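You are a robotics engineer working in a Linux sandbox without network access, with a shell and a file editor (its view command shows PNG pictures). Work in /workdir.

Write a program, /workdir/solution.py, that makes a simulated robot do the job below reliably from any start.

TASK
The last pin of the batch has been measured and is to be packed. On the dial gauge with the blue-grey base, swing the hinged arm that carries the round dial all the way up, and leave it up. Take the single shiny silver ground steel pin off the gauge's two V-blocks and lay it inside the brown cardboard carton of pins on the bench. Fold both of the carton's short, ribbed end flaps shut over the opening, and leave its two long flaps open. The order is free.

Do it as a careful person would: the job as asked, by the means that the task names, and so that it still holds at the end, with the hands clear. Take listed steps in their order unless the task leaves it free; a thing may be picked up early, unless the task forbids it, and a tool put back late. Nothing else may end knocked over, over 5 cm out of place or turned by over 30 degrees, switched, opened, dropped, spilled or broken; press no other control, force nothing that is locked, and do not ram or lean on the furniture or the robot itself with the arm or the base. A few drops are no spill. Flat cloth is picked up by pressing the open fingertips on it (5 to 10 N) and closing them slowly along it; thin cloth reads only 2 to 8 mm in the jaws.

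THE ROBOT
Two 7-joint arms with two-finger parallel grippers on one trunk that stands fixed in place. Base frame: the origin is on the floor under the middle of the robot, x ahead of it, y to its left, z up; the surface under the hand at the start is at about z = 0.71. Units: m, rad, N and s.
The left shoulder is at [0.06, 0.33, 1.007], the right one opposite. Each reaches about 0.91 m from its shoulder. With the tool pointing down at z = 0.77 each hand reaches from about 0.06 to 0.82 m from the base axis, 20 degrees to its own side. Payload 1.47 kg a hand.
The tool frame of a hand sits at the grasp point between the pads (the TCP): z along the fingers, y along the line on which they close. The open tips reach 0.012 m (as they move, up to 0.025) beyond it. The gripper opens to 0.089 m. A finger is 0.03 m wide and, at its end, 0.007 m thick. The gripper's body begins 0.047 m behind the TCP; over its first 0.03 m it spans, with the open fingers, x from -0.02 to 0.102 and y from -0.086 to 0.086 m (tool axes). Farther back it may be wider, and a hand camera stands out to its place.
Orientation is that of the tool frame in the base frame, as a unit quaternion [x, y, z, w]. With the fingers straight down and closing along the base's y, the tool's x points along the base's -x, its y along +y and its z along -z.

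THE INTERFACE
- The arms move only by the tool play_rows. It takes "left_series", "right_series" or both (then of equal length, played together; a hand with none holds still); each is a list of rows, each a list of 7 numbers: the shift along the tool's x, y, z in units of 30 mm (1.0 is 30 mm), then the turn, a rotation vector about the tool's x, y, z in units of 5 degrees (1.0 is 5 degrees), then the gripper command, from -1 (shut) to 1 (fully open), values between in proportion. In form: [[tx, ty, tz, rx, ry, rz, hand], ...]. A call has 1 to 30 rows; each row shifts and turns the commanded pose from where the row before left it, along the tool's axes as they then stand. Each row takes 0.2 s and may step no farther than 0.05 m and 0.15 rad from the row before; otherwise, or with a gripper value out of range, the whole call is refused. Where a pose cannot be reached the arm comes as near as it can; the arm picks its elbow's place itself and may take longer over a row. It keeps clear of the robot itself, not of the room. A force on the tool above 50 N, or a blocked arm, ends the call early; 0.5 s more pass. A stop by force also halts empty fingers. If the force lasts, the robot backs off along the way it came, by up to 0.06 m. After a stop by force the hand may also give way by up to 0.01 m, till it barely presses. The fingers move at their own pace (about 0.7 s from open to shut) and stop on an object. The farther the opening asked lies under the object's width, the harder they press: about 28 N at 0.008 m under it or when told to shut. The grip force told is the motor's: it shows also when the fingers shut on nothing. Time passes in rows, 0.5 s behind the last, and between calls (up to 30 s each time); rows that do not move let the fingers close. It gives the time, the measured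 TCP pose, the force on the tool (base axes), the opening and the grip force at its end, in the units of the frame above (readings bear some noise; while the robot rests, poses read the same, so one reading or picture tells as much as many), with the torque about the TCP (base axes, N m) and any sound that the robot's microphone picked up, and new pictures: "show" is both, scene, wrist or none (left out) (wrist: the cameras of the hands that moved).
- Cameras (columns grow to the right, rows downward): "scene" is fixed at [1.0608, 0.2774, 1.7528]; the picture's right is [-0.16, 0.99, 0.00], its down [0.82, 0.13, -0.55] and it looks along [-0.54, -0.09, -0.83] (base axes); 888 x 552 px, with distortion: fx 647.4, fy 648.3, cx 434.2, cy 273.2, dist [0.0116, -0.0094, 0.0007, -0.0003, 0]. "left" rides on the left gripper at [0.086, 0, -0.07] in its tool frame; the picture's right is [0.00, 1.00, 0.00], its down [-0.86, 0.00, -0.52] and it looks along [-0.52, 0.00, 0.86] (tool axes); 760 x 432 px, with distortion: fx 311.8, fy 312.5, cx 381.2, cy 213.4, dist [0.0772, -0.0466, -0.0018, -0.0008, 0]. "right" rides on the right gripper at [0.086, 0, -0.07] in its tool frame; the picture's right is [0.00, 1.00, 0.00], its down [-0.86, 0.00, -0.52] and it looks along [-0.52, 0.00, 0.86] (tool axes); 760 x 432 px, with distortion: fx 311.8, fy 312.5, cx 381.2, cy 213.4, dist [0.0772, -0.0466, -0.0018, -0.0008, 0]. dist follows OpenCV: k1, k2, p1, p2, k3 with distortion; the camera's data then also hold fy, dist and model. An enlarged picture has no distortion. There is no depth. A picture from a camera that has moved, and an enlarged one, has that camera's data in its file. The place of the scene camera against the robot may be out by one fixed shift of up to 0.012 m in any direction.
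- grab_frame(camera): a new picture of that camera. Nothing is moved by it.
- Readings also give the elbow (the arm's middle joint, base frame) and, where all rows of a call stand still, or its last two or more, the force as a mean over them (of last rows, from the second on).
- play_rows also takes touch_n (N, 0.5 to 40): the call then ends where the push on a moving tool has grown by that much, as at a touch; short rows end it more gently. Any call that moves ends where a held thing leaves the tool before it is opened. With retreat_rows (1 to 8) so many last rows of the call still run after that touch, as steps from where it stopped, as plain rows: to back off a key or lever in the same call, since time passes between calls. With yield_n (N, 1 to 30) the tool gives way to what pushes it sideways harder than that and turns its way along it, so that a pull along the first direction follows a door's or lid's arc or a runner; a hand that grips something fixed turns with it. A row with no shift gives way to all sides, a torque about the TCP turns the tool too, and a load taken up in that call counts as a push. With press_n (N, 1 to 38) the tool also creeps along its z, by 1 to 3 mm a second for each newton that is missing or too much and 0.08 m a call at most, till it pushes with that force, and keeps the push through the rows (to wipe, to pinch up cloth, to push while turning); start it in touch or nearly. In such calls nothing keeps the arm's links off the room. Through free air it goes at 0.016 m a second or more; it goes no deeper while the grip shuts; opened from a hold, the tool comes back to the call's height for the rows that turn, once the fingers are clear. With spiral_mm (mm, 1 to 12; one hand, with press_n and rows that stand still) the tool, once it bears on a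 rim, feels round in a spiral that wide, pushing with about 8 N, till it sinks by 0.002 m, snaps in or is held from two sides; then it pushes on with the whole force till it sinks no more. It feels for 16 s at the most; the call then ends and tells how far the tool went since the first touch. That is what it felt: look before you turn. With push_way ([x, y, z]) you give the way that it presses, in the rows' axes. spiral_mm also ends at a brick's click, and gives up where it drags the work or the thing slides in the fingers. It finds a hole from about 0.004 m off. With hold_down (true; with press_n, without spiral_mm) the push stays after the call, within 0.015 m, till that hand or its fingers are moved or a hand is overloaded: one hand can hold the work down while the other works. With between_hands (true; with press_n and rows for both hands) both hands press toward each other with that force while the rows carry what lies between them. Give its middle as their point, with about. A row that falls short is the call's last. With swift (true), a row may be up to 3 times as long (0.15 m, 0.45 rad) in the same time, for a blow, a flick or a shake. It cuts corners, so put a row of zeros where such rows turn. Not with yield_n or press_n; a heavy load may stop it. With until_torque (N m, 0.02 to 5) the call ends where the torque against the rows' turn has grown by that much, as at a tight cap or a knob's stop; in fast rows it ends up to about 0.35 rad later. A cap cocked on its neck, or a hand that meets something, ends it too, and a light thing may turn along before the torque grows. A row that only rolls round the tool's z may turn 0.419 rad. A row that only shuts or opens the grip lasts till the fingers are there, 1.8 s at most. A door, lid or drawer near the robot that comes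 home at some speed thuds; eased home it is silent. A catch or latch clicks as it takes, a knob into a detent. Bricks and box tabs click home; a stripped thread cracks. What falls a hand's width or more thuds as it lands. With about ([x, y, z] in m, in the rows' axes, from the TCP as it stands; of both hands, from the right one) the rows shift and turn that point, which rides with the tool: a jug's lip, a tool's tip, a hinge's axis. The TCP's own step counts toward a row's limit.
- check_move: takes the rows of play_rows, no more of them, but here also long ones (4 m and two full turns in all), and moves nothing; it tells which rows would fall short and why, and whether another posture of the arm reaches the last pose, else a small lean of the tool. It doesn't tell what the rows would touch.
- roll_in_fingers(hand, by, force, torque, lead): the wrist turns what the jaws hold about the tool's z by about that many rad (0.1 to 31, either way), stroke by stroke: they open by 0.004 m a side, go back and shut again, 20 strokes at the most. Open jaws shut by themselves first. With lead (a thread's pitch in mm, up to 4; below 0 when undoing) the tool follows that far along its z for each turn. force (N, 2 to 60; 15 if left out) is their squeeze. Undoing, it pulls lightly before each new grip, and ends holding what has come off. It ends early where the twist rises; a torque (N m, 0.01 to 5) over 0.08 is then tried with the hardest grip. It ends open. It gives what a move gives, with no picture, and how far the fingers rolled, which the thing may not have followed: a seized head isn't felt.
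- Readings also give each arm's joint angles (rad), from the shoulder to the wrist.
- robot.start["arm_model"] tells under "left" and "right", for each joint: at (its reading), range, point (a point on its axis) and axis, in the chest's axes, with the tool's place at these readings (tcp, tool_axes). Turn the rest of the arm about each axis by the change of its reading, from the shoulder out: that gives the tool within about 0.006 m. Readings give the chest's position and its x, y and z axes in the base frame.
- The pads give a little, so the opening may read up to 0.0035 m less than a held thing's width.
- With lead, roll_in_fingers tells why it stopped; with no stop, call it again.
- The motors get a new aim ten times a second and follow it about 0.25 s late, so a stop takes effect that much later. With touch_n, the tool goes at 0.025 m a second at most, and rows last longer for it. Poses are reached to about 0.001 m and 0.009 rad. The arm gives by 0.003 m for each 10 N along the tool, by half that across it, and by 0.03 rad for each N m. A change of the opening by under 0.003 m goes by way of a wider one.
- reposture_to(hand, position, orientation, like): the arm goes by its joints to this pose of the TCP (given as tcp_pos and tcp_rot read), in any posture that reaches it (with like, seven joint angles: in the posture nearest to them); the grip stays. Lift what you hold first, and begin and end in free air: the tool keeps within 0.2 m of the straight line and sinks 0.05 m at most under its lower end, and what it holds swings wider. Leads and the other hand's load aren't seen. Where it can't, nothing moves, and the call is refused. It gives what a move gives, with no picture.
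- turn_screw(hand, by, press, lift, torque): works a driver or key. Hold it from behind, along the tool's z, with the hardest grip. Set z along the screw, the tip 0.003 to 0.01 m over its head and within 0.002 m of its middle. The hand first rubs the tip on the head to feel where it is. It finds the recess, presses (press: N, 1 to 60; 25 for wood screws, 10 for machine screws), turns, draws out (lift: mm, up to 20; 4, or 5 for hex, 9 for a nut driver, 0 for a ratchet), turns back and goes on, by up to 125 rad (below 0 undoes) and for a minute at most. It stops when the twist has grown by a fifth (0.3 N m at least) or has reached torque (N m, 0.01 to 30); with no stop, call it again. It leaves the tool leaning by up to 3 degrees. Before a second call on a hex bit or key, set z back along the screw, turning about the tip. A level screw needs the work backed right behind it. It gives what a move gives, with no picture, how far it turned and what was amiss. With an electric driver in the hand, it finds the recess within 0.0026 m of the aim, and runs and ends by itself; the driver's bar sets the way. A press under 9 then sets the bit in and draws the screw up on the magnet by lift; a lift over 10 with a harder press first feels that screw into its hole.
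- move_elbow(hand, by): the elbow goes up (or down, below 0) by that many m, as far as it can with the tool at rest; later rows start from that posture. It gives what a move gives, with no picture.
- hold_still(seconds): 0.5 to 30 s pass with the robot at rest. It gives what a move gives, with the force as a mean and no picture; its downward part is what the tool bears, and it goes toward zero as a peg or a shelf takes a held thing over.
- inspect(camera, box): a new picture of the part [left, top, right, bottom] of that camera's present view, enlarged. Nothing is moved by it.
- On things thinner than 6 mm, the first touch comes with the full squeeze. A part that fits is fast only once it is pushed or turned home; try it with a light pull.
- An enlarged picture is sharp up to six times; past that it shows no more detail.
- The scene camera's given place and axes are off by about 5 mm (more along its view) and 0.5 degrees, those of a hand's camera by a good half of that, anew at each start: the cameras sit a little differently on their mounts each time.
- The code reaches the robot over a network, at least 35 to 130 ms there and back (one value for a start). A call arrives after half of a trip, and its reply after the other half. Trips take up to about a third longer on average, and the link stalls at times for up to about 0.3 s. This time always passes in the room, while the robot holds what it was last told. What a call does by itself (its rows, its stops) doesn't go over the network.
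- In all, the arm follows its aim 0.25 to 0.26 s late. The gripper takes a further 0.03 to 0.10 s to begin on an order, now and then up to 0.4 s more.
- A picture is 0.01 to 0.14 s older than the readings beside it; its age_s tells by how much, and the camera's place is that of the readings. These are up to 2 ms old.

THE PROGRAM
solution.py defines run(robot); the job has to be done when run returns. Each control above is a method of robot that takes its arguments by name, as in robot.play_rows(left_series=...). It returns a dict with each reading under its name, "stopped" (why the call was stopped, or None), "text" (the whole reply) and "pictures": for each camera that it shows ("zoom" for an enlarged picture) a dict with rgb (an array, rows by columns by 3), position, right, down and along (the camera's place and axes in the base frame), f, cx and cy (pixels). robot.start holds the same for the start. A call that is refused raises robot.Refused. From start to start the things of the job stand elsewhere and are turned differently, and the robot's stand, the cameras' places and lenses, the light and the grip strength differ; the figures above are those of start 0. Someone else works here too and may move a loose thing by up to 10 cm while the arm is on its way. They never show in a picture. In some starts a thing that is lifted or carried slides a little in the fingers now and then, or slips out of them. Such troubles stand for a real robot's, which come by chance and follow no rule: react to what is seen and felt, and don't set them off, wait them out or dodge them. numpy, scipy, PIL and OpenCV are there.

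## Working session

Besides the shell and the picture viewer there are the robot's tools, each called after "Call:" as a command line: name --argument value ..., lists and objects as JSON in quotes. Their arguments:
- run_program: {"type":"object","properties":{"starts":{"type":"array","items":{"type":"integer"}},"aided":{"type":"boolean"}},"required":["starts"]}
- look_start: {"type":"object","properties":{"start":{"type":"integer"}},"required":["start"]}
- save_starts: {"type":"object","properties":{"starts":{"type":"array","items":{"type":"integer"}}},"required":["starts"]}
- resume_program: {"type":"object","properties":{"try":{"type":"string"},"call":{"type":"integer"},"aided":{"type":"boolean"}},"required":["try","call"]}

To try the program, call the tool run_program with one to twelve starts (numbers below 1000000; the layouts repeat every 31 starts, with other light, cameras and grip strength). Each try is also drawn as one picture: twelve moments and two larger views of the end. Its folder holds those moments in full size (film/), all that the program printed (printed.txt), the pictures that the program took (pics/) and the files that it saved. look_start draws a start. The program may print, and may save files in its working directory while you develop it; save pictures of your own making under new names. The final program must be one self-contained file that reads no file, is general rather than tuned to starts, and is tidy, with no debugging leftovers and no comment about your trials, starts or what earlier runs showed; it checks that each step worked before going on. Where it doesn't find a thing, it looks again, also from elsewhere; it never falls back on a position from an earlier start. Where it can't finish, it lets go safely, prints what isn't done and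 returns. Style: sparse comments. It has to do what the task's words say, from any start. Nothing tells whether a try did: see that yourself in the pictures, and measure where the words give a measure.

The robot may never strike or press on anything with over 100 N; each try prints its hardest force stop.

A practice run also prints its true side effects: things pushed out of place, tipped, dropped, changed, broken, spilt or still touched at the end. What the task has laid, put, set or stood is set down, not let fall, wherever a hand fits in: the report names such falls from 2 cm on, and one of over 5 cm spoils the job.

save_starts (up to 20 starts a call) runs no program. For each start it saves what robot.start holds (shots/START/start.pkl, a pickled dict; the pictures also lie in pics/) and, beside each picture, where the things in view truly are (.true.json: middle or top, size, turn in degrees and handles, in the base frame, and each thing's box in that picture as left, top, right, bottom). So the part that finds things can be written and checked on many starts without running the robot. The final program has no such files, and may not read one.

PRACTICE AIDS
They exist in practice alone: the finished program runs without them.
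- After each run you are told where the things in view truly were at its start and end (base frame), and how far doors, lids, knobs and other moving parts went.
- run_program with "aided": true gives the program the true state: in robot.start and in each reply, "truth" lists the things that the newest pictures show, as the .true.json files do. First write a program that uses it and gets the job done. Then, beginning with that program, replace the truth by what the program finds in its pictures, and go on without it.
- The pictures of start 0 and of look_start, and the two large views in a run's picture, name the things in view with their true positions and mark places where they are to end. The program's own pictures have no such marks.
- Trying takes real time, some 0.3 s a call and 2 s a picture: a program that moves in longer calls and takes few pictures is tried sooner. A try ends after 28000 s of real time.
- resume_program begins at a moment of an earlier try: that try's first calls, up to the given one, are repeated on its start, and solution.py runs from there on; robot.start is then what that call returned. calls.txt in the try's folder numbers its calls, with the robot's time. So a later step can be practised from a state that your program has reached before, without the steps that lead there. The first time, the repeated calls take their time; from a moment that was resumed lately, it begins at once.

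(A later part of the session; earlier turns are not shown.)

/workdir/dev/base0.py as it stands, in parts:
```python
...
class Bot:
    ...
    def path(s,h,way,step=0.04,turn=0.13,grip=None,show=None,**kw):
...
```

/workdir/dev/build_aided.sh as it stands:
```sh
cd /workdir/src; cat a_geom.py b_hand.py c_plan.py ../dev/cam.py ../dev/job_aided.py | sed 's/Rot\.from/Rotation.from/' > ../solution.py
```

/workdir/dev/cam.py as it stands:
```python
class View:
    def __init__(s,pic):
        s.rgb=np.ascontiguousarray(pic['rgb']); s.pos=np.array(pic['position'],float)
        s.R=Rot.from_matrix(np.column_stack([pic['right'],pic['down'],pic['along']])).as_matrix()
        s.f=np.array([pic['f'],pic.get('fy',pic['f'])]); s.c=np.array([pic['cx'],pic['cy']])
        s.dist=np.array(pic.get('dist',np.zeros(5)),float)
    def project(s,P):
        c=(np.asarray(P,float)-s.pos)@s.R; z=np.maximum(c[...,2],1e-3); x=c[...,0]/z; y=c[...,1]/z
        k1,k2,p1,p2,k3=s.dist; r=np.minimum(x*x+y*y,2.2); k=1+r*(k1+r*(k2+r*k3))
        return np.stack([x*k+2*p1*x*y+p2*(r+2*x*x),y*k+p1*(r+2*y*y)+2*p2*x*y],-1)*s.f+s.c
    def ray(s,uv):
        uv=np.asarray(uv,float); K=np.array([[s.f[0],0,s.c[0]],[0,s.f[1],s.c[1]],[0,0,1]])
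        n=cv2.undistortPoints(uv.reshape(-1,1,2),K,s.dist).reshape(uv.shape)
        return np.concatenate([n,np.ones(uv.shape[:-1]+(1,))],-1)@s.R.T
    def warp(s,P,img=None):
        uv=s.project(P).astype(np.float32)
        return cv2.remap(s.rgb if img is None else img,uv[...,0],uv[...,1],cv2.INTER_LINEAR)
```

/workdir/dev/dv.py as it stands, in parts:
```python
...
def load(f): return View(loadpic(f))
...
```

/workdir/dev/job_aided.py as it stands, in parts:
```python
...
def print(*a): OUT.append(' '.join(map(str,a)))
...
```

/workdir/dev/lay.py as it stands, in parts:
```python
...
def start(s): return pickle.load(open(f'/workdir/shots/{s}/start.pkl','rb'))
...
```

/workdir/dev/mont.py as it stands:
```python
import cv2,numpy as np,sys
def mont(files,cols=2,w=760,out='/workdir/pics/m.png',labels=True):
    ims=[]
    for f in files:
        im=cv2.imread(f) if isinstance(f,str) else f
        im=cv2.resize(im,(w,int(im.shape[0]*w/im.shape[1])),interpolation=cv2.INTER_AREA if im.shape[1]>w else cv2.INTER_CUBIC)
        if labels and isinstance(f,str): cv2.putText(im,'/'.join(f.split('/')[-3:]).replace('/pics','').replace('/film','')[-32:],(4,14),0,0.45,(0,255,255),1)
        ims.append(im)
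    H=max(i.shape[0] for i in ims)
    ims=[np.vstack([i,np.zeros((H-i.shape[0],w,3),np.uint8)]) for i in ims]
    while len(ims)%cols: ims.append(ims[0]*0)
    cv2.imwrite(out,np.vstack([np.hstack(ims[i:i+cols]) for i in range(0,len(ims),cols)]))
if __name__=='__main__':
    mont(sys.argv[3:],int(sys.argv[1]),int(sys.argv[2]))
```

```bash
cd /workdir/runs; for s in 4 2 9 30; do echo "== $s"; cat 008_start$s/out.txt | cut -c1-170; done
```

```text
== 4
scores 0.0012 None
held 0.0714 16.0 [2.5 1.2 1. ]
  None [-0.2  0.4 -1.2] 0.0714
  None [-0.8 -1.8 -5.6] 0.0714
  None [  7.3  -1.9 -10.1] 0.0714
  stopped in row 5 (left hand): the force on the tool changed by as much as was asked; the commanded pose now lies on the row's line, as far along as the tool got [ 3.4 -
down stopped in row 8 (left hand): the force on the tool changed by as much as was asked; the commanded pose now lies on the row's line, as far along as the tool got [-0.
grip 0.012 28.5 [-1.   1.  -0.9]
 draw None [ 0.1  0.9 -0.9]
 back None [ 0.4  0.2 -1.1]
  pin [-0.0425 -0.      0.022 ] -114.0
 regrip 0.0119
 draw None [-0.6  1.4 -1. ]
 back None [-1.   1.3 -0.7]
  pin [-0.0125  0.0009  0.0221] -114.0
 regrip 0.0123
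  None [ 0.   1.1 -2.6]
  None
lifted 0.0123 [-0.3  1.2 -2.4] [-0.0298  0.0538  0.0205] [-0.012  0.     0.022]
[0.741, 0.529, 0.978] 10 [0.741  0.5302 0.979 ]
lay stopped in row 8 (left hand): the force on the tool changed by as much as was asked; the commanded pose now lies on the row's line, as far along as the tool got [ 0.0
(0, 'right', 0)
  None [ 0.5  1.  -0.6]
  None [-0.2  0.3  0. ]
  stopped in row 11 (right hand): the force on the tool changed by as much as was asked; the commanded pose now lies on the row's line, as far along as the tool got 0.819
  carton moved [0. 0. 0.] [ -0.  178.5 136.4  99.1]
(1, 'left', 0)
  None [-0.1 -0.2  0.7]
  None [-0.9  0.2  0. ]
  stopped in row 11 (left hand): the force on the tool changed by as much as was asked; the commanded pose now lies on the row's line, as far along as the tool got 0.8197
  carton moved [0. 0. 0.] [ -0.   -0.  136.6  99.1]
== 2
scores 0.0078 0.0069
down None [-0.0003  0.0005  0.    ]
grip 0.012 28.3 [-0.5 -2.6 -1.1]
  None [ 0.1 -1.  -2.6]
  None
lifted 0.012 [ 0.1 -1.  -1.7] [ 0.0219 -0.0316 -0.0642] [ 0.036 -0.     0.016]
[0.612, 0.364, 0.987] 0 [0.6122 0.3641 0.9873]
lay stopped in row 8 (left hand): the force on the tool changed by as much as was asked; the commanded pose now lies on the row's line, as far along as the tool got [ 0.0
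held 0.0218 27.8 [ 0.1 -1.4 -0.2]
  None [ 0.4 -4.5 -1.7] 0.0218
  None [-1.1 -1.4 -2.4] 0.0218
  None [-1.9 -3.1 -7. ] 0.0218
  stopped in row 5 (left hand): the force on the tool changed by as much as was asked; the commanded pose now lies on the row's line, as far along as the tool got [ 2.9 -
(0, 'left', 0)
  None [ 0.9  0.  -0.3]
  None [-1.1  0.4  1. ]
  stopped in row 11 (left hand): the force on the tool changed by as much as was asked; the commanded pose now lies on the row's line, as far along as the tool got 0.8196
  carton moved [0. 0. 0.] [ -0.  178.3 136.3  99.1]
(1, 'right', 0)
  None [-0.7 -0.4 -0.1]
  None [ 0.1 -0.7 -1.4]
  stopped in row 11 (right hand): the force on the tool changed by as much as was asked; the commanded pose now lies on the row's line, as far along as the tool got 0.819
  carton moved [0. 0. 0.] [ -0.   -0.  136.5  99.1]
== 9
scores 0.0009 0.0119
down None [ 0.0002  0.0003 -0.0005]
grip 0.0119 28.2 [-0.4 -0.2 -0.3]
 draw None [-0.8  0.4 -0.6]
 back None [-0.4 -0.7 -0.7]
  pin [-0.0308 -0.0001  0.02  ] 54.0
 regrip 0.0121
 draw None [-0.1  0.9  0. ]
 back None [-1.3 -1.5 -1.1]
  pin [-0.0122 -0.0001  0.02  ] 54.0
 regrip 0.0118
  None [-0.8 -0.7 -2.1]
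  None
lifted 0.0118 [-0.3 -0.6 -2.6] [0.0139 0.0023 0.03  ] [-0.012  0.     0.02 ]
[0.649, -0.007, 0.98] 0 [ 0.6495 -0.0068  0.9797]
lay stopped in row 9 (right hand): the force on the tool changed by as much as was asked; the commanded pose now lies on the row's line, as far along as the tool got [ 0.
held 0.0715 12.6 [-0.3 -0.1  0.1]
  None [ 0.7 -1.  -2.9] 0.0715
  None [  4.7  -2.3 -15. ] 0.0715
  None [ 10.   -3.1 -11.6] 0.0715
  stopped in row 3 (left hand): the force on the tool changed by as much as was asked; the commanded pose now lies on the row's line, as far along as the tool got [ 6.7 -
(0, 'right', 96)
  None [-0.1  0.4 -0.2]
  None [ 0.2 -0.2  0.4]
  stopped in row 11 (right hand): the force on the tool changed by as much as was asked; the commanded pose now lies on the row's line, as far along as the tool got 0.819
  carton moved [0. 0. 0.] [ -0.  178.5 136.4  99. ]
(1, 'right', 30)
  None [ 0.   0.7 -0.1]
  None [ 0.3 -0.4 -0.7]
  stopped in row 11 (right hand): the force on the tool changed by as much as was asked; the commanded pose now lies on the row's line, as far along as the tool got 0.819
  carton moved [0.0005 0.     0.0028] [ -0.   -0.  136.6  99.1]
== 30
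scores 0.0073 -0.0011
held 0.0216 25.7 [ 0.7  0.3 -0.3]
  None [ 3.2  1.9 -1.8] 0.0216
  None [ 0.3 -0.6 -2.1] 0.0216
  None [ 0.  -1.1 -5.4] 0.0216
  stopped in row 5 (left hand): the force on the tool changed by as much as was asked; the commanded pose now lies on the row's line, as far along as the tool got [ 0.9 -
down None [-0.0005  0.0001 -0.0007]
grip 0.0121 25.9 [-1.1 -0.7 -1.6]
  None [-0.8 -0.5 -1.8]
  None
lifted 0.0121 [-1.5 -0.9 -2.1] [ 0.0373 -0.0333 -0.0099] [ 0.03 -0.    0.02]
[0.66, 0.344, 0.981] 0 [0.6596 0.3437 0.9809]
lay stopped in row 10 (left hand): the force on the tool changed by as much as was asked; the commanded pose now lies on the row's line, as far along as the tool got [ 0.
(0, 'right', 0)
  None [ 0.3  0.2 -0.5]
  None [ 0.1 -0.3  0.1]
  stopped in row 11 (right hand): the force on the tool changed by as much as was asked; the commanded pose now lies on the row's line, as far along as the tool got 0.819
  carton moved [0. 0. 0.] [ -0.  178.5 136.4  99.1]
(1, 'left', 0)
  None [ 0.  -0.4  0.2]
  None [ 0.3 -0.7 -0.1]
  stopped in row 12 (left hand): the force on the tool changed by as much as was asked; the commanded pose now lies on the row's line, as far along as the tool got 0.8198
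  carton moved [0. 0. 0.] [ -0.   -0.  136.6  99.1]
```

Call:
run_program --starts '[20,24,10,36,44,39]' --aided true

```text
start 20: the program ran to its end; ended at 172 s after 94 calls; force stops 0; side effects: none; picture: runs/009_start20/film.png
truly, at the start (base frame, m): comparator arm middle [0.618, 0.37, 0.833], turned to -0.0 degrees (shut 0.0, open 100.0); ground steel pin middle [0.607, 0.376, 0.738], turned 31.0 degrees; pin carton top [0.501, -0.222, 0.714], turned -88.0 degrees; pin carton outer short flap middle [0.492, -0.027, 0.827], turned to 170.0 degrees (shut 0.0, open 140.0); pin carton inner short flap middle [0.509, -0.418, 0.819], turned to 178.0 degrees (shut 0.0, open 140.0); pin carton taped flap middle [0.384, -0.227, 0.853], turned to 136.0 degrees (shut 0.0, open 140.0); pin carton plain flap middle [0.593, -0.218, 0.866], turned to 99.0 degrees (shut 0.0, open 140.0); pin carton middle [0.501, -0.222, 0.765], turned -88.0 degrees; unground steel pin middle [0.491, -0.148, 0.73], turned 6.0 degrees; unground steel pin middle [0.49, -0.123, 0.73], turned 6.0 degrees; unground steel pin middle [0.492, -0.161, 0.73], turned 6.0 degrees; unground steel pin middle [0.493, -0.136, 0.73], turned 6.0 degrees; unground steel pin middle [0.49, -0.111, 0.73], turned 6.0 degrees; unground steel pin middle [0.489, -0.099, 0.73], turned 6.0 degrees; unground steel pin middle [0.496, -0.173, 0.73], turned 6.0 degrees; unground steel pin middle [0.494, -0.185, 0.73], turned 6.0 degrees
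truly, at the end (base frame, m): comparator arm middle [0.48, 0.37, 0.867], turned to 100.0 degrees (shut 0.0, open 100.0); ground steel pin middle [0.5, -0.201, 0.742], turned 92.0 degrees; pin carton top [0.501, -0.222, 0.714], turned -88.0 degrees; pin carton outer short flap middle [0.497, -0.13, 0.818], turned to -0.0 degrees (shut 0.0, open 140.0); pin carton inner short flap middle [0.505, -0.315, 0.818], turned to -0.0 degrees (shut 0.0, open 140.0); pin carton plain flap middle [0.593, -0.218, 0.866], turned to 99.1 degrees (shut 0.0, open 140.0); degreaser spray bottle trigger middle [0.4, 0.721, 0.89], turned to -0.0 degrees (shut 0.0, open 20.0); pin carton taped flap middle [0.383, -0.227, 0.852], turned to 136.4 degrees (shut 0.0, open 140.0); pin carton middle [0.501, -0.222, 0.765], turned -88.0 degrees; degreaser spray bottle middle [0.41, 0.75, 0.822], turned 70.0 degrees; comparator needle middle [0.474, 0.362, 0.878], turned to -135.0 degrees (shut -140.0, open 140.0); unground steel pin middle [0.496, -0.222, 0.73], turned 6.0 degrees; unground steel pin middle [0.494, -0.21, 0.73], turned 6.0 degrees; unground steel pin middle [0.496, -0.235, 0.73], turned 6.0 degrees; unground steel pin middle [0.494, -0.198, 0.73], turned 6.0 degrees; unground steel pin middle [0.494, -0.185, 0.73], turned 6.0 degrees
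truly, parts that move: comparator arm turns from 0 (shut) to 100 (open) degrees: -0 at the start, -0 to 100 on the way, 100 at the end; pin carton outer short flap turns from 0 (shut) to 140 (open) degrees: 170 at the start, -0 to 170.1 on the way, -0 at the end; pin carton inner short flap turns from 0 (shut) to 140 (open) degrees: 178 at the start, -0 to 178.3 on the way, -0 at the end; pin carton taped flap turns from 0 (shut) to 140 (open) degrees: 136 at the start, 136 to 136.4 on the way, 136.4 at the end; pin carton plain flap turns from 0 (shut) to 140 (open) degrees: 99 at the start, 99 to 99.1 on the way, 99.1 at the end; degreaser spray bottle trigger turns from 0 (shut) to 20 (open) degrees: -0 at the start, -0 to -0 on the way, -0 at the end; driving dog screw turns from 0 (shut) to 450 (open) degrees: 0 at the start, 0 to 0 on the way, 0 at the end; comparator needle turns from -140 (shut) to 140 (open) degrees: -135 at the start, -135 to -135 on the way, -135 at the end

start 24: the program ran to its end; ended at 166 s after 94 calls; force stops 0; side effects: none; picture: runs/009_start24/film.png
truly, at the start (base frame, m): comparator arm middle [0.718, 0.42, 0.833], turned to -0.0 degrees (shut 0.0, open 100.0); ground steel pin middle [0.704, 0.495, 0.738], turned 6.0 degrees; pin carton top [0.601, -0.172, 0.714], turned -88.0 degrees; pin carton outer short flap middle [0.592, 0.023, 0.827], turned to 170.0 degrees (shut 0.0, open 140.0); pin carton inner short flap middle [0.609, -0.368, 0.819], turned to 178.0 degrees (shut 0.0, open 140.0); pin carton taped flap middle [0.484, -0.177, 0.853], turned to 136.0 degrees (shut 0.0, open 140.0); degreaser spray bottle trigger middle [0.5, 0.771, 0.89], turned to -0.0 degrees (shut 0.0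, open 20.0); pin carton plain flap middle [0.693, -0.168, 0.866], turned to 99.0 degrees (shut 0.0, open 140.0); degreaser spray bottle middle [0.51, 0.8, 0.822], turned 70.0 degrees; unground steel pin middle [0.59, -0.073, 0.73], turned 6.0 degrees; unground steel pin middle [0.591, -0.098, 0.73], turned 6.0 degrees; unground steel pin middle [0.59, -0.061, 0.73], turned 6.0 degrees; unground steel pin middle [0.589, -0.049, 0.73], turned 6.0 degrees; unground steel pin middle [0.592, -0.111, 0.73], turned 6.0 degrees; unground steel pin middle [0.594, -0.086, 0.73], turned 6.0 degrees; pin carton middle [0.601, -0.172, 0.765], turned -88.0 degrees
truly, at the end (base frame, m): comparator arm middle [0.58, 0.42, 0.867], turned to 100.0 degrees (shut 0.0, open 100.0); ground steel pin middle [0.599, -0.132, 0.742], turned -87.0 degrees; pin carton top [0.601, -0.172, 0.714], turned -88.0 degrees; pin carton outer short flap middle [0.597, -0.08, 0.818], turned to -0.0 degrees (shut 0.0, open 140.0); pin carton inner short flap middle [0.605, -0.265, 0.818], turned to -0.0 degrees (shut 0.0, open 140.0); pin carton plain flap middle [0.693, -0.168, 0.866], turned to 99.1 degrees (shut 0.0, open 140.0); pin carton taped flap middle [0.483, -0.177, 0.852], turned to 136.4 degrees (shut 0.0, open 140.0); degreaser spray bottle trigger middle [0.5, 0.771, 0.89], turned to -0.0 degrees (shut 0.0, open 20.0); pin carton middle [0.601, -0.172, 0.765], turned -88.0 degrees; unground steel pin middle [0.596, -0.172, 0.73], turned 6.0 degrees; unground steel pin middle [0.594, -0.16, 0.73], turned 6.0 degrees; unground steel pin middle [0.596, -0.185, 0.73], turned 6.0 degrees; unground steel pin middle [0.594, -0.148, 0.73], turned 6.0 degrees; unground steel pin middle [0.594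, -0.135, 0.73], turned 6.0 degrees; unground steel pin middle [0.596, -0.123, 0.73], turned 6.0 degrees; unground steel pin middle [0.592, -0.111, 0.73], turned 6.0 degrees
truly, parts that move: comparator arm turns from 0 (shut) to 100 (open) degrees: -0 at the start, -0 to 100 on the way, 100 at the end; pin carton outer short flap turns from 0 (shut) to 140 (open) degrees: 170 at the start, -0 to 170.1 on the way, -0 at the end; pin carton inner short flap turns from 0 (shut) to 140 (open) degrees: 178 at the start, -0 to 178.3 on the way, -0 at the end; pin carton taped flap turns from 0 (shut) to 140 (open) degrees: 136 at the start, 136 to 136.4 on the way, 136.4 at the end; degreaser spray bottle trigger turns from 0 (shut) to 20 (open) degrees: -0 at the start, -0 to -0 on the way, -0 at the end; pin carton plain flap turns from 0 (shut) to 140 (open) degrees: 99 at the start, 99 to 99.1 on the way, 99.1 at the end; driving dog screw turns from 0 (shut) to 450 (open) degrees: 0 at the start, 0 to 0 on the way, 0 at the end; comparator needle turns from -140 (shut) to 140 (open) degrees: -135 at the start, -135 to -135 on the way, -135 at the end

start 10: the program ran to its end; ended at 182 s after 106 calls; force stops 0; side effects: none; picture: runs/009_start10/film.png
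truly, at the start (base frame, m): comparator arm middle [0.668, 0.47, 0.833], turned to -0.0 degrees (shut 0.0, open 100.0); ground steel pin middle [0.622, 0.442, 0.738], turned -107.0 degrees; pin carton top [0.494, -0.115, 0.714], turned 174.0 degrees; pin carton outer short flap middle [0.689, -0.136, 0.827], turned to 170.2 degrees (shut 0.0, open 140.0); pin carton inner short flap middle [0.299, -0.094, 0.819], turned to 178.2 degrees (shut 0.0, open 140.0); pin carton taped flap middle [0.507, 0.002, 0.852], turned to 136.2 degrees (shut 0.0, open 140.0); pin carton plain flap middle [0.484, -0.207, 0.866], turned to 99.0 degrees (shut 0.0, open 140.0); degreaser spray bottle trigger middle [0.45, 0.821, 0.89], turned to -0.0 degrees (shut 0.0, open 20.0); pin carton middle [0.494, -0.115, 0.765], turned 174.0 degrees; oil tin middle [0.47, 0.72, 0.745], turned -90.0 degrees; degreaser spray bottle middle [0.46, 0.85, 0.822], turned 70.0 degrees; unground steel pin middle [0.494, -0.11, 0.73], turned -92.0 degrees; unground steel pin middle [0.507, -0.11, 0.73], turned -92.0 degrees; unground steel pin middle [0.482, -0.108, 0.73], turned -92.0 degrees; unground steel pin middle [0.519, -0.112, 0.73], turned -92.0 degrees; unground steel pin middle [0.532, -0.114, 0.73], turned -92.0 degrees
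truly, at the end (base frame, m): comparator arm middle [0.53, 0.47, 0.867], turned to 100.0 degrees (shut 0.0, open 100.0); ground steel pin middle [0.495, -0.117, 0.742], turned -6.0 degrees; pin carton top [0.494, -0.115, 0.714], turned 174.0 degrees; pin carton outer short flap middle [0.586, -0.125, 0.818], turned to -0.0 degrees (shut 0.0, open 140.0); pin carton inner short flap middle [0.402, -0.105, 0.818], turned to -0.0 degrees (shut 0.0, open 140.0); pin carton plain flap middle [0.484, -0.207, 0.866], turned to 99.1 degrees (shut 0.0, open 140.0); pin carton taped flap middle [0.507, 0.002, 0.852], turned to 136.6 degrees (shut 0.0, open 140.0); comparator needle middle [0.524, 0.462, 0.878], turned to -135.0 degrees (shut -140.0, open 140.0); pin carton middle [0.494, -0.115, 0.765], turned 174.0 degrees; unground steel pin middle [0.495, -0.11, 0.73], turned -92.0 degrees; unground steel pin middle [0.507, -0.11, 0.73], turned -92.0 degrees; unground steel pin middle [0.482, -0.108, 0.73], turned -92.0 degrees; unground steel pin middle [0.519, -0.112, 0.73], turned -92.0 degrees; unground steel pin middle [0.532, -0.114, 0.73], turned -92.0 degrees; unground steel pin middle [0.544, -0.117, 0.73], turned -92.0 degrees; unground steel pin middle [0.556, -0.115, 0.73], turned -92.0 degrees
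truly, parts that move: comparator arm turns from 0 (shut) to 100 (open) degrees: -0 at the start, -0 to 100 on the way, 100 at the end; pin carton outer short flap turns from 0 (shut) to 140 (open) degrees: 170.2 at the start, -0 to 170.3 on the way, -0 at the end; pin carton inner short flap turns from 0 (shut) to 140 (open) degrees: 178.2 at the start, -0 to 178.5 on the way, -0 at the end; pin carton taped flap turns from 0 (shut) to 140 (open) degrees: 136.2 at the start, 136.2 to 136.6 on the way, 136.6 at the end; pin carton plain flap turns from 0 (shut) to 140 (open) degrees: 99 at the start, 99 to 99.1 on the way, 99.1 at the end; degreaser spray bottle trigger turns from 0 (shut) to 20 (open) degrees: -0 at the start, -0 to -0 on the way, -0 at the end; comparator needle turns from -140 (shut) to 140 (open) degrees: -135 at the start, -135.1 to -135 on the way, -135 at the end; driving dog screw turns from 0 (shut) to 450 (open) degrees: 0 at the start, 0 to 0 on the way, 0 at the end

start 36: the program ran to its end; ended at 159 s after 94 calls; force stops 0; side effects: none; picture: runs/009_start36/film.png
truly, at the start (base frame, m): comparator arm middle [0.618, 0.47, 0.833], turned to -0.0 degrees (shut 0.0, open 100.0); ground steel pin middle [0.655, 0.47, 0.738], turned -90.0 degrees; pin carton top [0.494, -0.074, 0.714], turned -90.0 degrees; pin carton outer short flap middle [0.495, 0.122, 0.826], turned to 170.2 degrees (shut 0.0, open 140.0); pin carton inner short flap middle [0.493, -0.271, 0.819], turned to 178.2 degrees (shut 0.0, open 140.0); pin carton taped flap middle [0.376, -0.073, 0.852], turned to 136.2 degrees (shut 0.0, open 140.0); pin carton plain flap middle [0.586, -0.075, 0.866], turned to 99.0 degrees (shut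 0.0, open 140.0); pin carton middle [0.494, -0.074, 0.765], turned -90.0 degrees; unground steel pin middle [0.488, -0.087, 0.73], turned 4.0 degrees; unground steel pin middle [0.489, -0.074, 0.73], turned 4.0 degrees; unground steel pin middle [0.487, -0.062, 0.73], turned 4.0 degrees; unground steel pin middle [0.488, -0.049, 0.73], turned 4.0 degrees; unground steel pin middle [0.489, -0.037, 0.73], turned 4.0 degrees; unground steel pin middle [0.491, -0.024, 0.73], turned 4.0 degrees; unground steel pin middle [0.488, -0.012, 0.73], turned 4.0 degrees; unground steel pin middle [0.489, -0.093, 0.72], turned 4.0 degrees
truly, at the end (base frame, m): comparator arm middle [0.48, 0.47, 0.867], turned to 100.0 degrees (shut 0.0, open 100.0); ground steel pin middle [0.495, -0.074, 0.742], turned 90.0 degrees; pin carton top [0.494, -0.074, 0.714], turned -90.0 degrees; pin carton outer short flap middle [0.494, 0.018, 0.818], turned to -0.0 degrees (shut 0.0, open 140.0); pin carton inner short flap middle [0.493, -0.167, 0.818], turned to -0.0 degrees (shut 0.0, open 140.0); pin carton plain flap middle [0.587, -0.075, 0.866], turned to 99.1 degrees (shut 0.0, open 140.0); pin carton taped flap middle [0.376, -0.073, 0.852], turned to 136.6 degrees (shut 0.0, open 140.0); degreaser spray bottle trigger middle [0.4, 0.821, 0.89], turned to -0.0 degrees (shut 0.0, open 20.0); comparator needle middle [0.474, 0.462, 0.878], turned to -135.0 degrees (shut -140.0, open 140.0); comparator plunger middle [0.539, 0.47, 0.879], slid to -0.0 (shut 0.0, open 0.005); pin carton middle [0.494, -0.074, 0.765], turned -90.0 degrees; unground steel pin middle [0.489, -0.074, 0.73], turned 4.0 degrees; unground steel pin middle [0.487, -0.062, 0.73], turned 4.0 degrees; unground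 steel pin middle [0.488, -0.087, 0.73], turned 4.0 degrees; unground steel pin middle [0.488, -0.049, 0.73], turned 4.0 degrees; unground steel pin middle [0.489, -0.037, 0.73], turned 4.0 degrees
truly, parts that move: comparator arm turns from 0 (shut) to 100 (open) degrees: -0 at the start, -0 to 100 on the way, 100 at the end; pin carton outer short flap turns from 0 (shut) to 140 (open) degrees: 170.2 at the start, -0 to 170.3 on the way, -0 at the end; pin carton inner short flap turns from 0 (shut) to 140 (open) degrees: 178.2 at the start, -0 to 178.5 on the way, -0 at the end; pin carton taped flap turns from 0 (shut) to 140 (open) degrees: 136.2 at the start, 136.2 to 136.6 on the way, 136.6 at the end; pin carton plain flap turns from 0 (shut) to 140 (open) degrees: 99 at the start, 99 to 99.1 on the way, 99.1 at the end; degreaser spray bottle trigger turns from 0 (shut) to 20 (open) degrees: -0 at the start, -0 to -0 on the way, -0 at the end; driving dog screw turns from 0 (shut) to 450 (open) degrees: 0 at the start, 0 to 0 on the way, 0 at the end; comparator needle turns from -140 (shut) to 140 (open) degrees: -135 at the start, -135 to -135 on the way, -135 at the end

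start 44: the program ran to its end; ended at 165 s after 94 calls; force stops 0; side effects: none; picture: runs/009_start44/film.png
truly, at the start (base frame, m): comparator arm middle [0.668, 0.37, 0.833], turned to -0.0 degrees (shut 0.0, open 100.0); ground steel pin middle [0.666, 0.367, 0.738], turned 41.0 degrees; pin carton top [0.534, -0.189, 0.714], turned -91.0 degrees; pin carton outer short flap middle [0.537, 0.007, 0.826], turned to 170.2 degrees (shut 0.0, open 140.0); pin carton inner short flap middle [0.531, -0.386, 0.819], turned to 178.2 degrees (shut 0.0, open 140.0); pin carton taped flap middle [0.416, -0.187, 0.852], turned to 136.2 degrees (shut 0.0, open 140.0); degreaser spray bottle trigger middle [0.45, 0.721, 0.89], turned to -0.0 degrees (shut 0.0, open 20.0); pin carton plain flap middle [0.626, -0.191, 0.866], turned to 99.0 degrees (shut 0.0, open 140.0); pin carton middle [0.534, -0.189, 0.765], turned -91.0 degrees; unground steel pin middle [0.528, -0.202, 0.73], turned 3.0 degrees; unground steel pin middle [0.529, -0.189, 0.73], turned 3.0 degrees; unground steel pin middle [0.527, -0.177, 0.73], turned 3.0 degrees; unground steel pin middle [0.529, -0.164, 0.73], turned 3.0 degrees; unground steel pin middle [0.529, -0.152, 0.73], turned 3.0 degrees; unground steel pin middle [0.532, -0.139, 0.73], turned 3.0 degrees; unground steel pin middle [0.528, -0.127, 0.73], turned 3.0 degrees
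truly, at the end (base frame, m): comparator arm middle [0.53, 0.37, 0.867], turned to 100.0 degrees (shut 0.0, open 100.0); ground steel pin middle [0.535, -0.169, 0.742], turned -91.0 degrees; pin carton top [0.534, -0.189, 0.714], turned -91.0 degrees; pin carton outer short flap middle [0.535, -0.097, 0.818], turned to -0.0 degrees (shut 0.0, open 140.0); pin carton inner short flap middle [0.533, -0.282, 0.818], turned to -0.0 degrees (shut 0.0, open 140.0); pin carton plain flap middle [0.626, -0.191, 0.866], turned to 99.1 degrees (shut 0.0, open 140.0); pin carton taped flap middle [0.416, -0.187, 0.852], turned to 136.6 degrees (shut 0.0, open 140.0); degreaser spray bottle trigger middle [0.45, 0.721, 0.89], turned to -0.0 degrees (shut 0.0, open 20.0); pin carton middle [0.534, -0.189, 0.765], turned -91.0 degrees; unground steel pin middle [0.529, -0.189, 0.73], turned 3.0 degrees; unground steel pin middle [0.527, -0.177, 0.73], turned 3.0 degrees; unground steel pin middle [0.528, -0.202, 0.73], turned 3.0 degrees; unground steel pin middle [0.529, -0.164, 0.73], turned 3.0 degrees; unground steel pin middle [0.529, -0.152, 0.73], turned 3.0 degrees; unground steel pin middle [0.532, -0.139, 0.73], turned 3.0 degrees; unground steel pin middle [0.528, -0.127, 0.73], turned 3.0 degrees
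truly, parts that move: comparator arm turns from 0 (shut) to 100 (open) degrees: -0 at the start, -0 to 100 on the way, 100 at the end; pin carton outer short flap turns from 0 (shut) to 140 (open) degrees: 170.2 at the start, -0 to 170.3 on the way, -0 at the end; pin carton inner short flap turns from 0 (shut) to 140 (open) degrees: 178.2 at the start, -0 to 178.5 on the way, -0 at the end; pin carton taped flap turns from 0 (shut) to 140 (open) degrees: 136.2 at the start, 136.2 to 136.6 on the way, 136.6 at the end; degreaser spray bottle trigger turns from 0 (shut) to 20 (open) degrees: -0 at the start, -0 to -0 on the way, -0 at the end; pin carton plain flap turns from 0 (shut) to 140 (open) degrees: 99 at the start, 99 to 99.1 on the way, 99.1 at the end; driving dog screw turns from 0 (shut) to 450 (open) degrees: 0 at the start, 0 to 0 on the way, 0 at the end; comparator needle turns from -140 (shut) to 140 (open) degrees: -135 at the start, -135 to -135 on the way, -135 at the end

start 39: the program ran to its end; ended at 161 s after 94 calls; force stops 0; side effects: none; picture: runs/009_start39/film.png
truly, at the start (base frame, m): comparator arm middle [0.618, 0.42, 0.833], turned to -0.0 degrees (shut 0.0, open 100.0); ground steel pin middle [0.59, 0.501, 0.738], turned -178.0 degrees; pin carton top [0.465, -0.197, 0.714], turned -90.0 degrees; pin carton outer short flap middle [0.465, -0.001, 0.826], turned to 170.2 degrees (shut 0.0, open 140.0); pin carton inner short flap middle [0.465, -0.394, 0.819], turned to 178.2 degrees (shut 0.0, open 140.0); pin carton taped flap middle [0.347, -0.197, 0.852], turned to 136.2 degrees (shut 0.0, open 140.0); degreaser spray bottle trigger middle [0.4, 0.771, 0.89], turned to -0.0 degrees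 (shut 0.0, open 20.0); pin carton plain flap middle [0.557, -0.197, 0.866], turned to 99.0 degrees (shut 0.0, open 140.0); degreaser spray bottle middle [0.41, 0.8, 0.822], turned 70.0 degrees; pin carton middle [0.465, -0.197, 0.765], turned -90.0 degrees; oil tin middle [0.42, 0.67, 0.745], turned -90.0 degrees; unground steel pin middle [0.459, -0.123, 0.73], turned 4.0 degrees; unground steel pin middle [0.458, -0.135, 0.73], turned 4.0 degrees; unground steel pin middle [0.458, -0.098, 0.73], turned 4.0 degrees; unground steel pin middle [0.461, -0.11, 0.73], turned 4.0 degrees; unground steel pin middle [0.462, -0.147, 0.73], turned 4.0 degrees
truly, at the end (base frame, m): comparator arm middle [0.48, 0.42, 0.867], turned to 100.0 degrees (shut 0.0, open 100.0); ground steel pin middle [0.465, -0.196, 0.742], turned 90.0 degrees; pin carton top [0.465, -0.197, 0.714], turned -90.0 degrees; pin carton outer short flap middle [0.465, -0.105, 0.818], turned to -0.0 degrees (shut 0.0, open 140.0); pin carton inner short flap middle [0.465, -0.29, 0.818], turned to -0.0 degrees (shut 0.0, open 140.0); pin carton plain flap middle [0.557, -0.197, 0.866], turned to 99.1 degrees (shut 0.0, open 140.0); pin carton taped flap middle [0.347, -0.197, 0.852], turned to 136.6 degrees (shut 0.0, open 140.0); comparator needle middle [0.474, 0.412, 0.878], turned to -135.0 degrees (shut -140.0, open 140.0); pin carton middle [0.465, -0.197, 0.765], turned -90.0 degrees; unground steel pin middle [0.46, -0.197, 0.73], turned 4.0 degrees; unground steel pin middle [0.458, -0.185, 0.73], turned 4.0 degrees; unground steel pin middle [0.459, -0.21, 0.73], turned 4.0 degrees; unground steel pin middle [0.459, -0.172, 0.73], turned 4.0 degrees; unground steel pin middle [0.46, -0.16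, 0.73], turned 4.0 degrees; comparator plunger middle [0.539, 0.42, 0.879], slid to -0.0 (shut 0.0, open 0.005); unground steel pin middle [0.462, -0.147, 0.73], turned 4.0 degrees
truly, parts that move: comparator arm turns from 0 (shut) to 100 (open) degrees: -0 at the start, -0 to 100 on the way, 100 at the end; pin carton outer short flap turns from 0 (shut) to 140 (open) degrees: 170.2 at the start, -0 to 170.3 on the way, -0 at the end; pin carton inner short flap turns from 0 (shut) to 140 (open) degrees: 178.2 at the start, -0 to 178.5 on the way, -0 at the end; pin carton taped flap turns from 0 (shut) to 140 (open) degrees: 136.2 at the start, 136.2 to 136.6 on the way, 136.6 at the end; degreaser spray bottle trigger turns from 0 (shut) to 20 (open) degrees: -0 at the start, -0 to -0 on the way, -0 at the end; pin carton plain flap turns from 0 (shut) to 140 (open) degrees: 99 at the start, 99 to 99.1 on the way, 99.1 at the end; driving dog screw turns from 0 (shut) to 450 (open) degrees: 0 at the start, 0 to 0 on the way, 0 at the end; comparator needle turns from -140 (shut) to 140 (open) degrees: -135 at the start, -135 to -135 on the way, -135 at the end
```

```bash
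cd /workdir/dev
cat > data.py <<'E'
import pickle,glob,os,re,json,numpy as np,cv2,sys
sys.path.insert(0,'/workdir/dev')
from mont import mont
from lay import layout,start
RUNS=sorted(os.path.dirname(f) for f in glob.glob('/workdir/runs/*/log.pkl'))
def log(r): return pickle.load(open(r+'/log.pkl','rb'))
def num(r): return int(re.search(r'start(\d+)',r).group(1))
def bgr(p): return np.ascontiguousarray(p['rgb'][...,::-1])
np.set_printoptions(precision=4,suppress=True,linewidth=170)
E
grep -h -A1 "down stop\|lifted" ../runs/009*/out.txt | cut -c1-90 | grep -v "^--" | head -30
python3 - <<'E'
from data import *
print([e['tag'] for e in log(RUNS[-1])])
ims=[]
for r in RUNS[2:6]:
    ims+=[bgr(e['zoom']) for e in log(r) if e['tag']=='down']
mont(ims,3,660)
E
```

```text
lifted 0.0121 [-0.1  0.6 -0.8] [-0.0192  0.0056  0.05  ] [0.   0.   0.02]
[0.613, 0.393, 0.981] 1 [0.6135 0.3932 0.9804]
lifted 0.0121 [-0.5  0.5 -1. ] [-0.0531 -0.0087 -0.    ] [0.   0.   0.02]
[0.614, 0.363, 0.981] 0 [0.614  0.3633 0.9811]
lifted 0.0117 [ 0.1 -0.7 -1. ] [-0.0311 -0.0838  0.0101] [ 0.03 -0.    0.02]
[0.704, 0.494, 0.98] 0 [0.7036 0.4944 0.9805]
lifted 0.0122 [ 0.4 -0.5 -2.1] [ 0.0401 -0.0299  0.0299] [0.   0.   0.02]
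[0.655, 0.47, 0.98] 0 [0.655  0.4699 0.9804]
lifted 0.0121 [-0.3  1.1 -1.7] [-0.04   -0.0014  0.0001] [0.012 0.    0.02 ]
[0.589, 0.501, 0.983] 0 [0.5898 0.501  0.9822]
lifted 0.012 [ 0.8 -0.2 -0.8] [-0.0324 -0.043  -0.02  ] [-0.006 -0.     0.02 ]
[0.666, 0.366, 0.981] 0 [0.6658 0.3662 0.981 ]
['parked', 'carton', 'down', 'down', 'down', 'up', 'up', 'up', 'pregrasp', 'held', 'carry', 'prelay', 'packed', 'prefold', 'folded', 'prefold', 'folded']
```

View /workdir/pics/m.png

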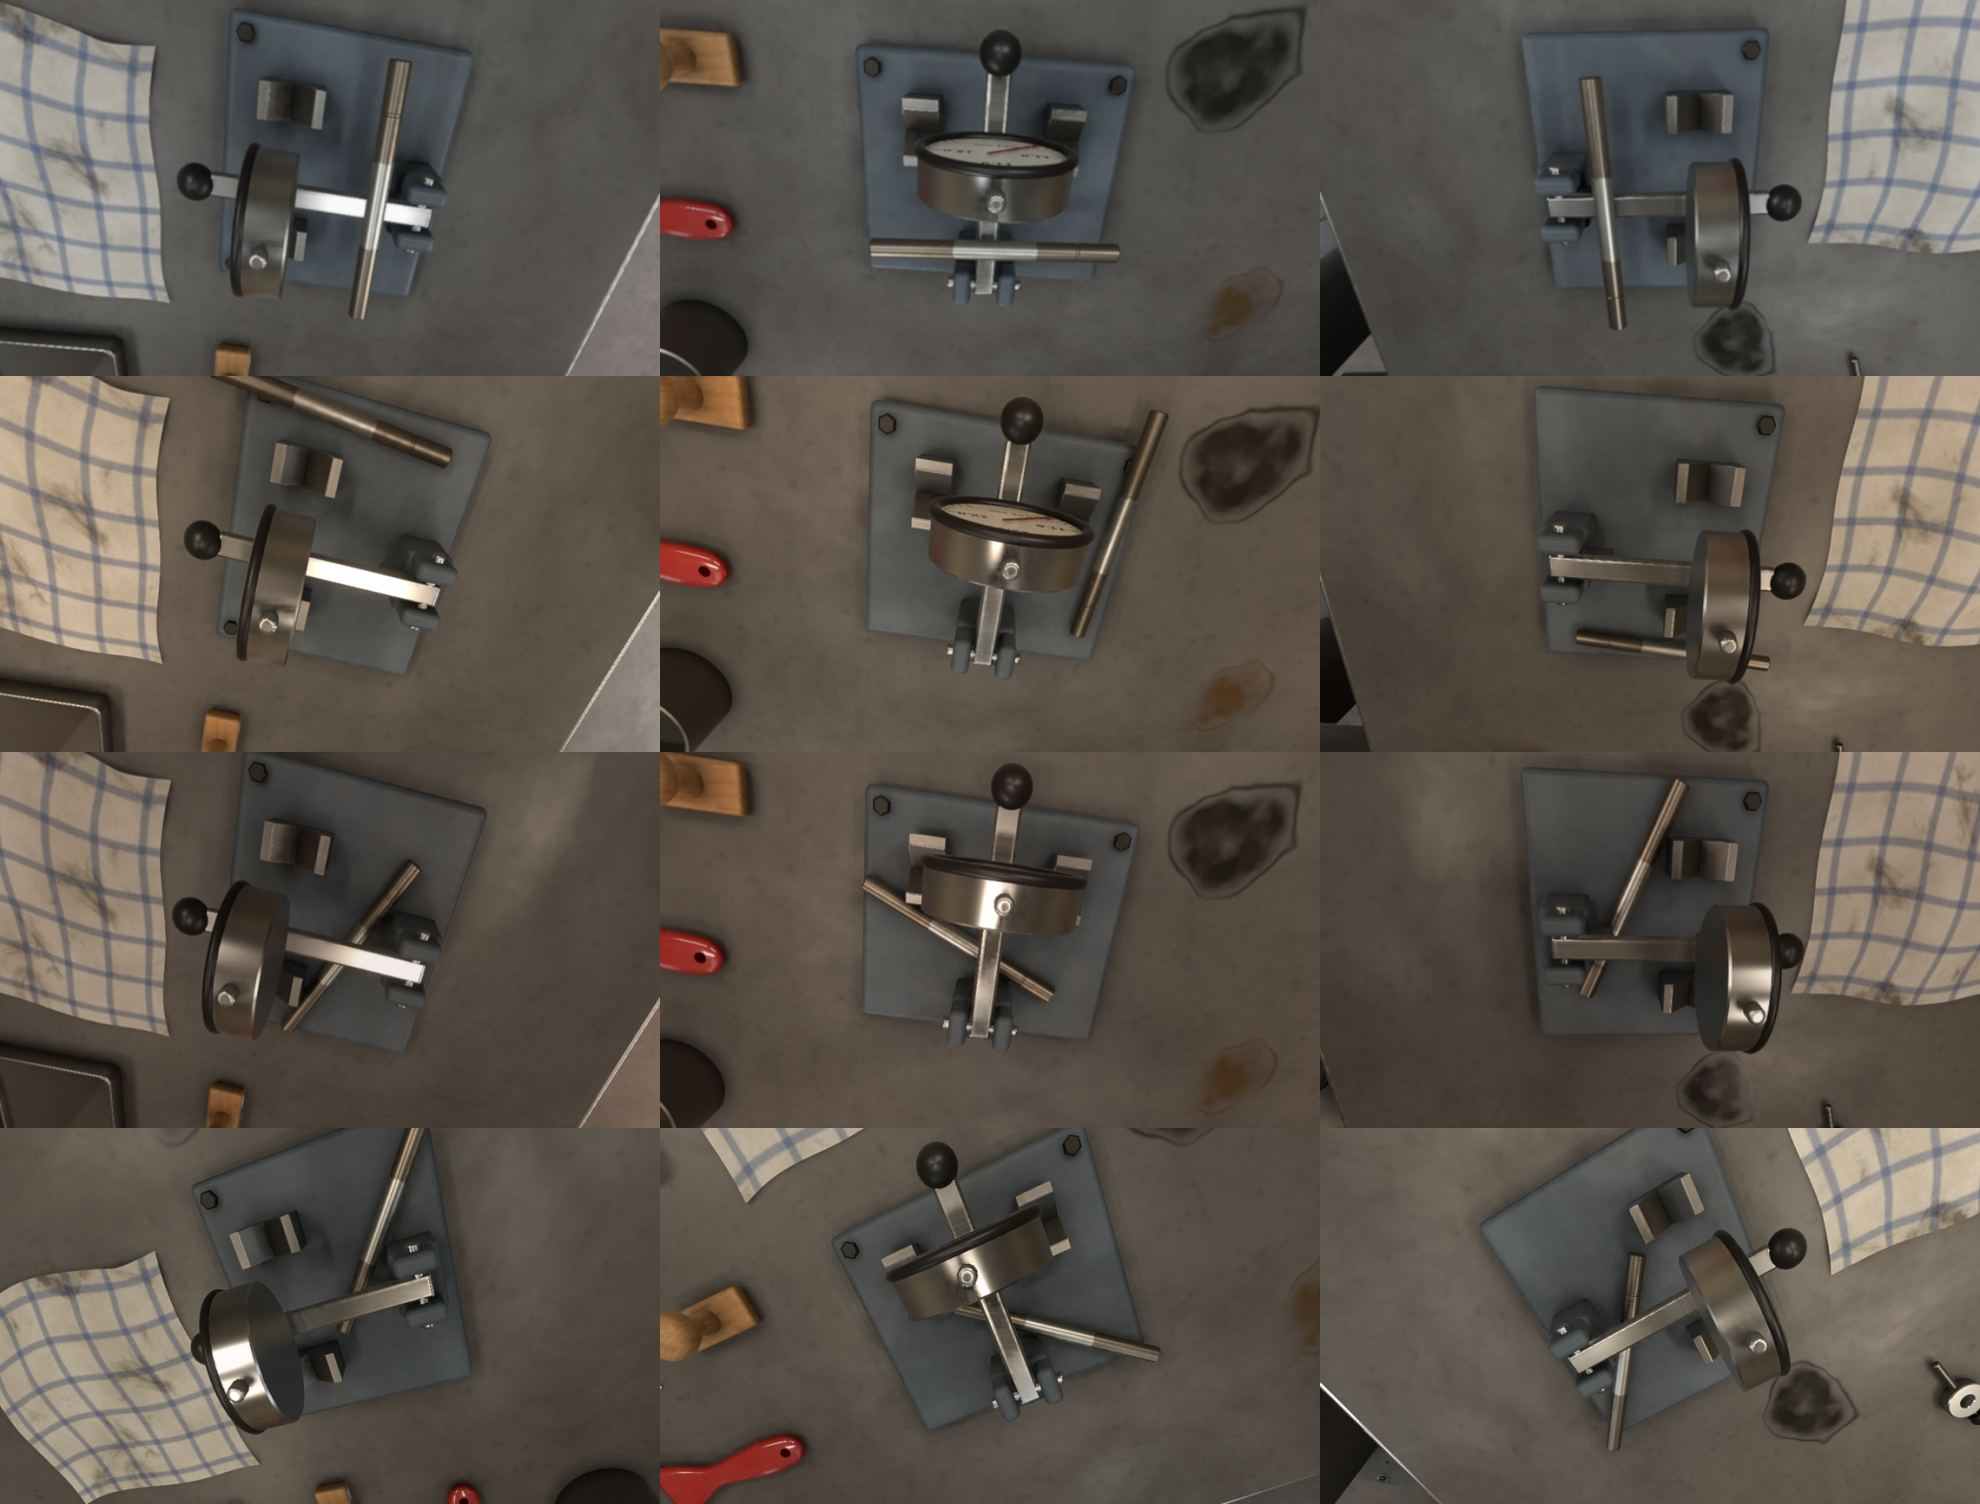

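```bash
cd /workdir/dev; python3 - <<'E'
from data import *
ims=[]
for r in [RUNS[i] for i in (1,3,9,10)]:
    es=[e for e in log(r) if e['tag']=='up']
    ims+=[bgr(e['zoom']) for e in es[:2]]
    e=es[1]; a=cv2.GaussianBlur(e['zoom']['rgb'].astype(np.float32),(0,0),1)+4
    c=np.log(a[...,2]/a[...,0]); c-=np.median(c)
    ims.append(cv2.applyColorMap(np.clip(128+c*300,0,255).astype(np.uint8),cv2.COLORMAP_JET))
mont(ims,3,660)
E
```

```text
(no output)
```

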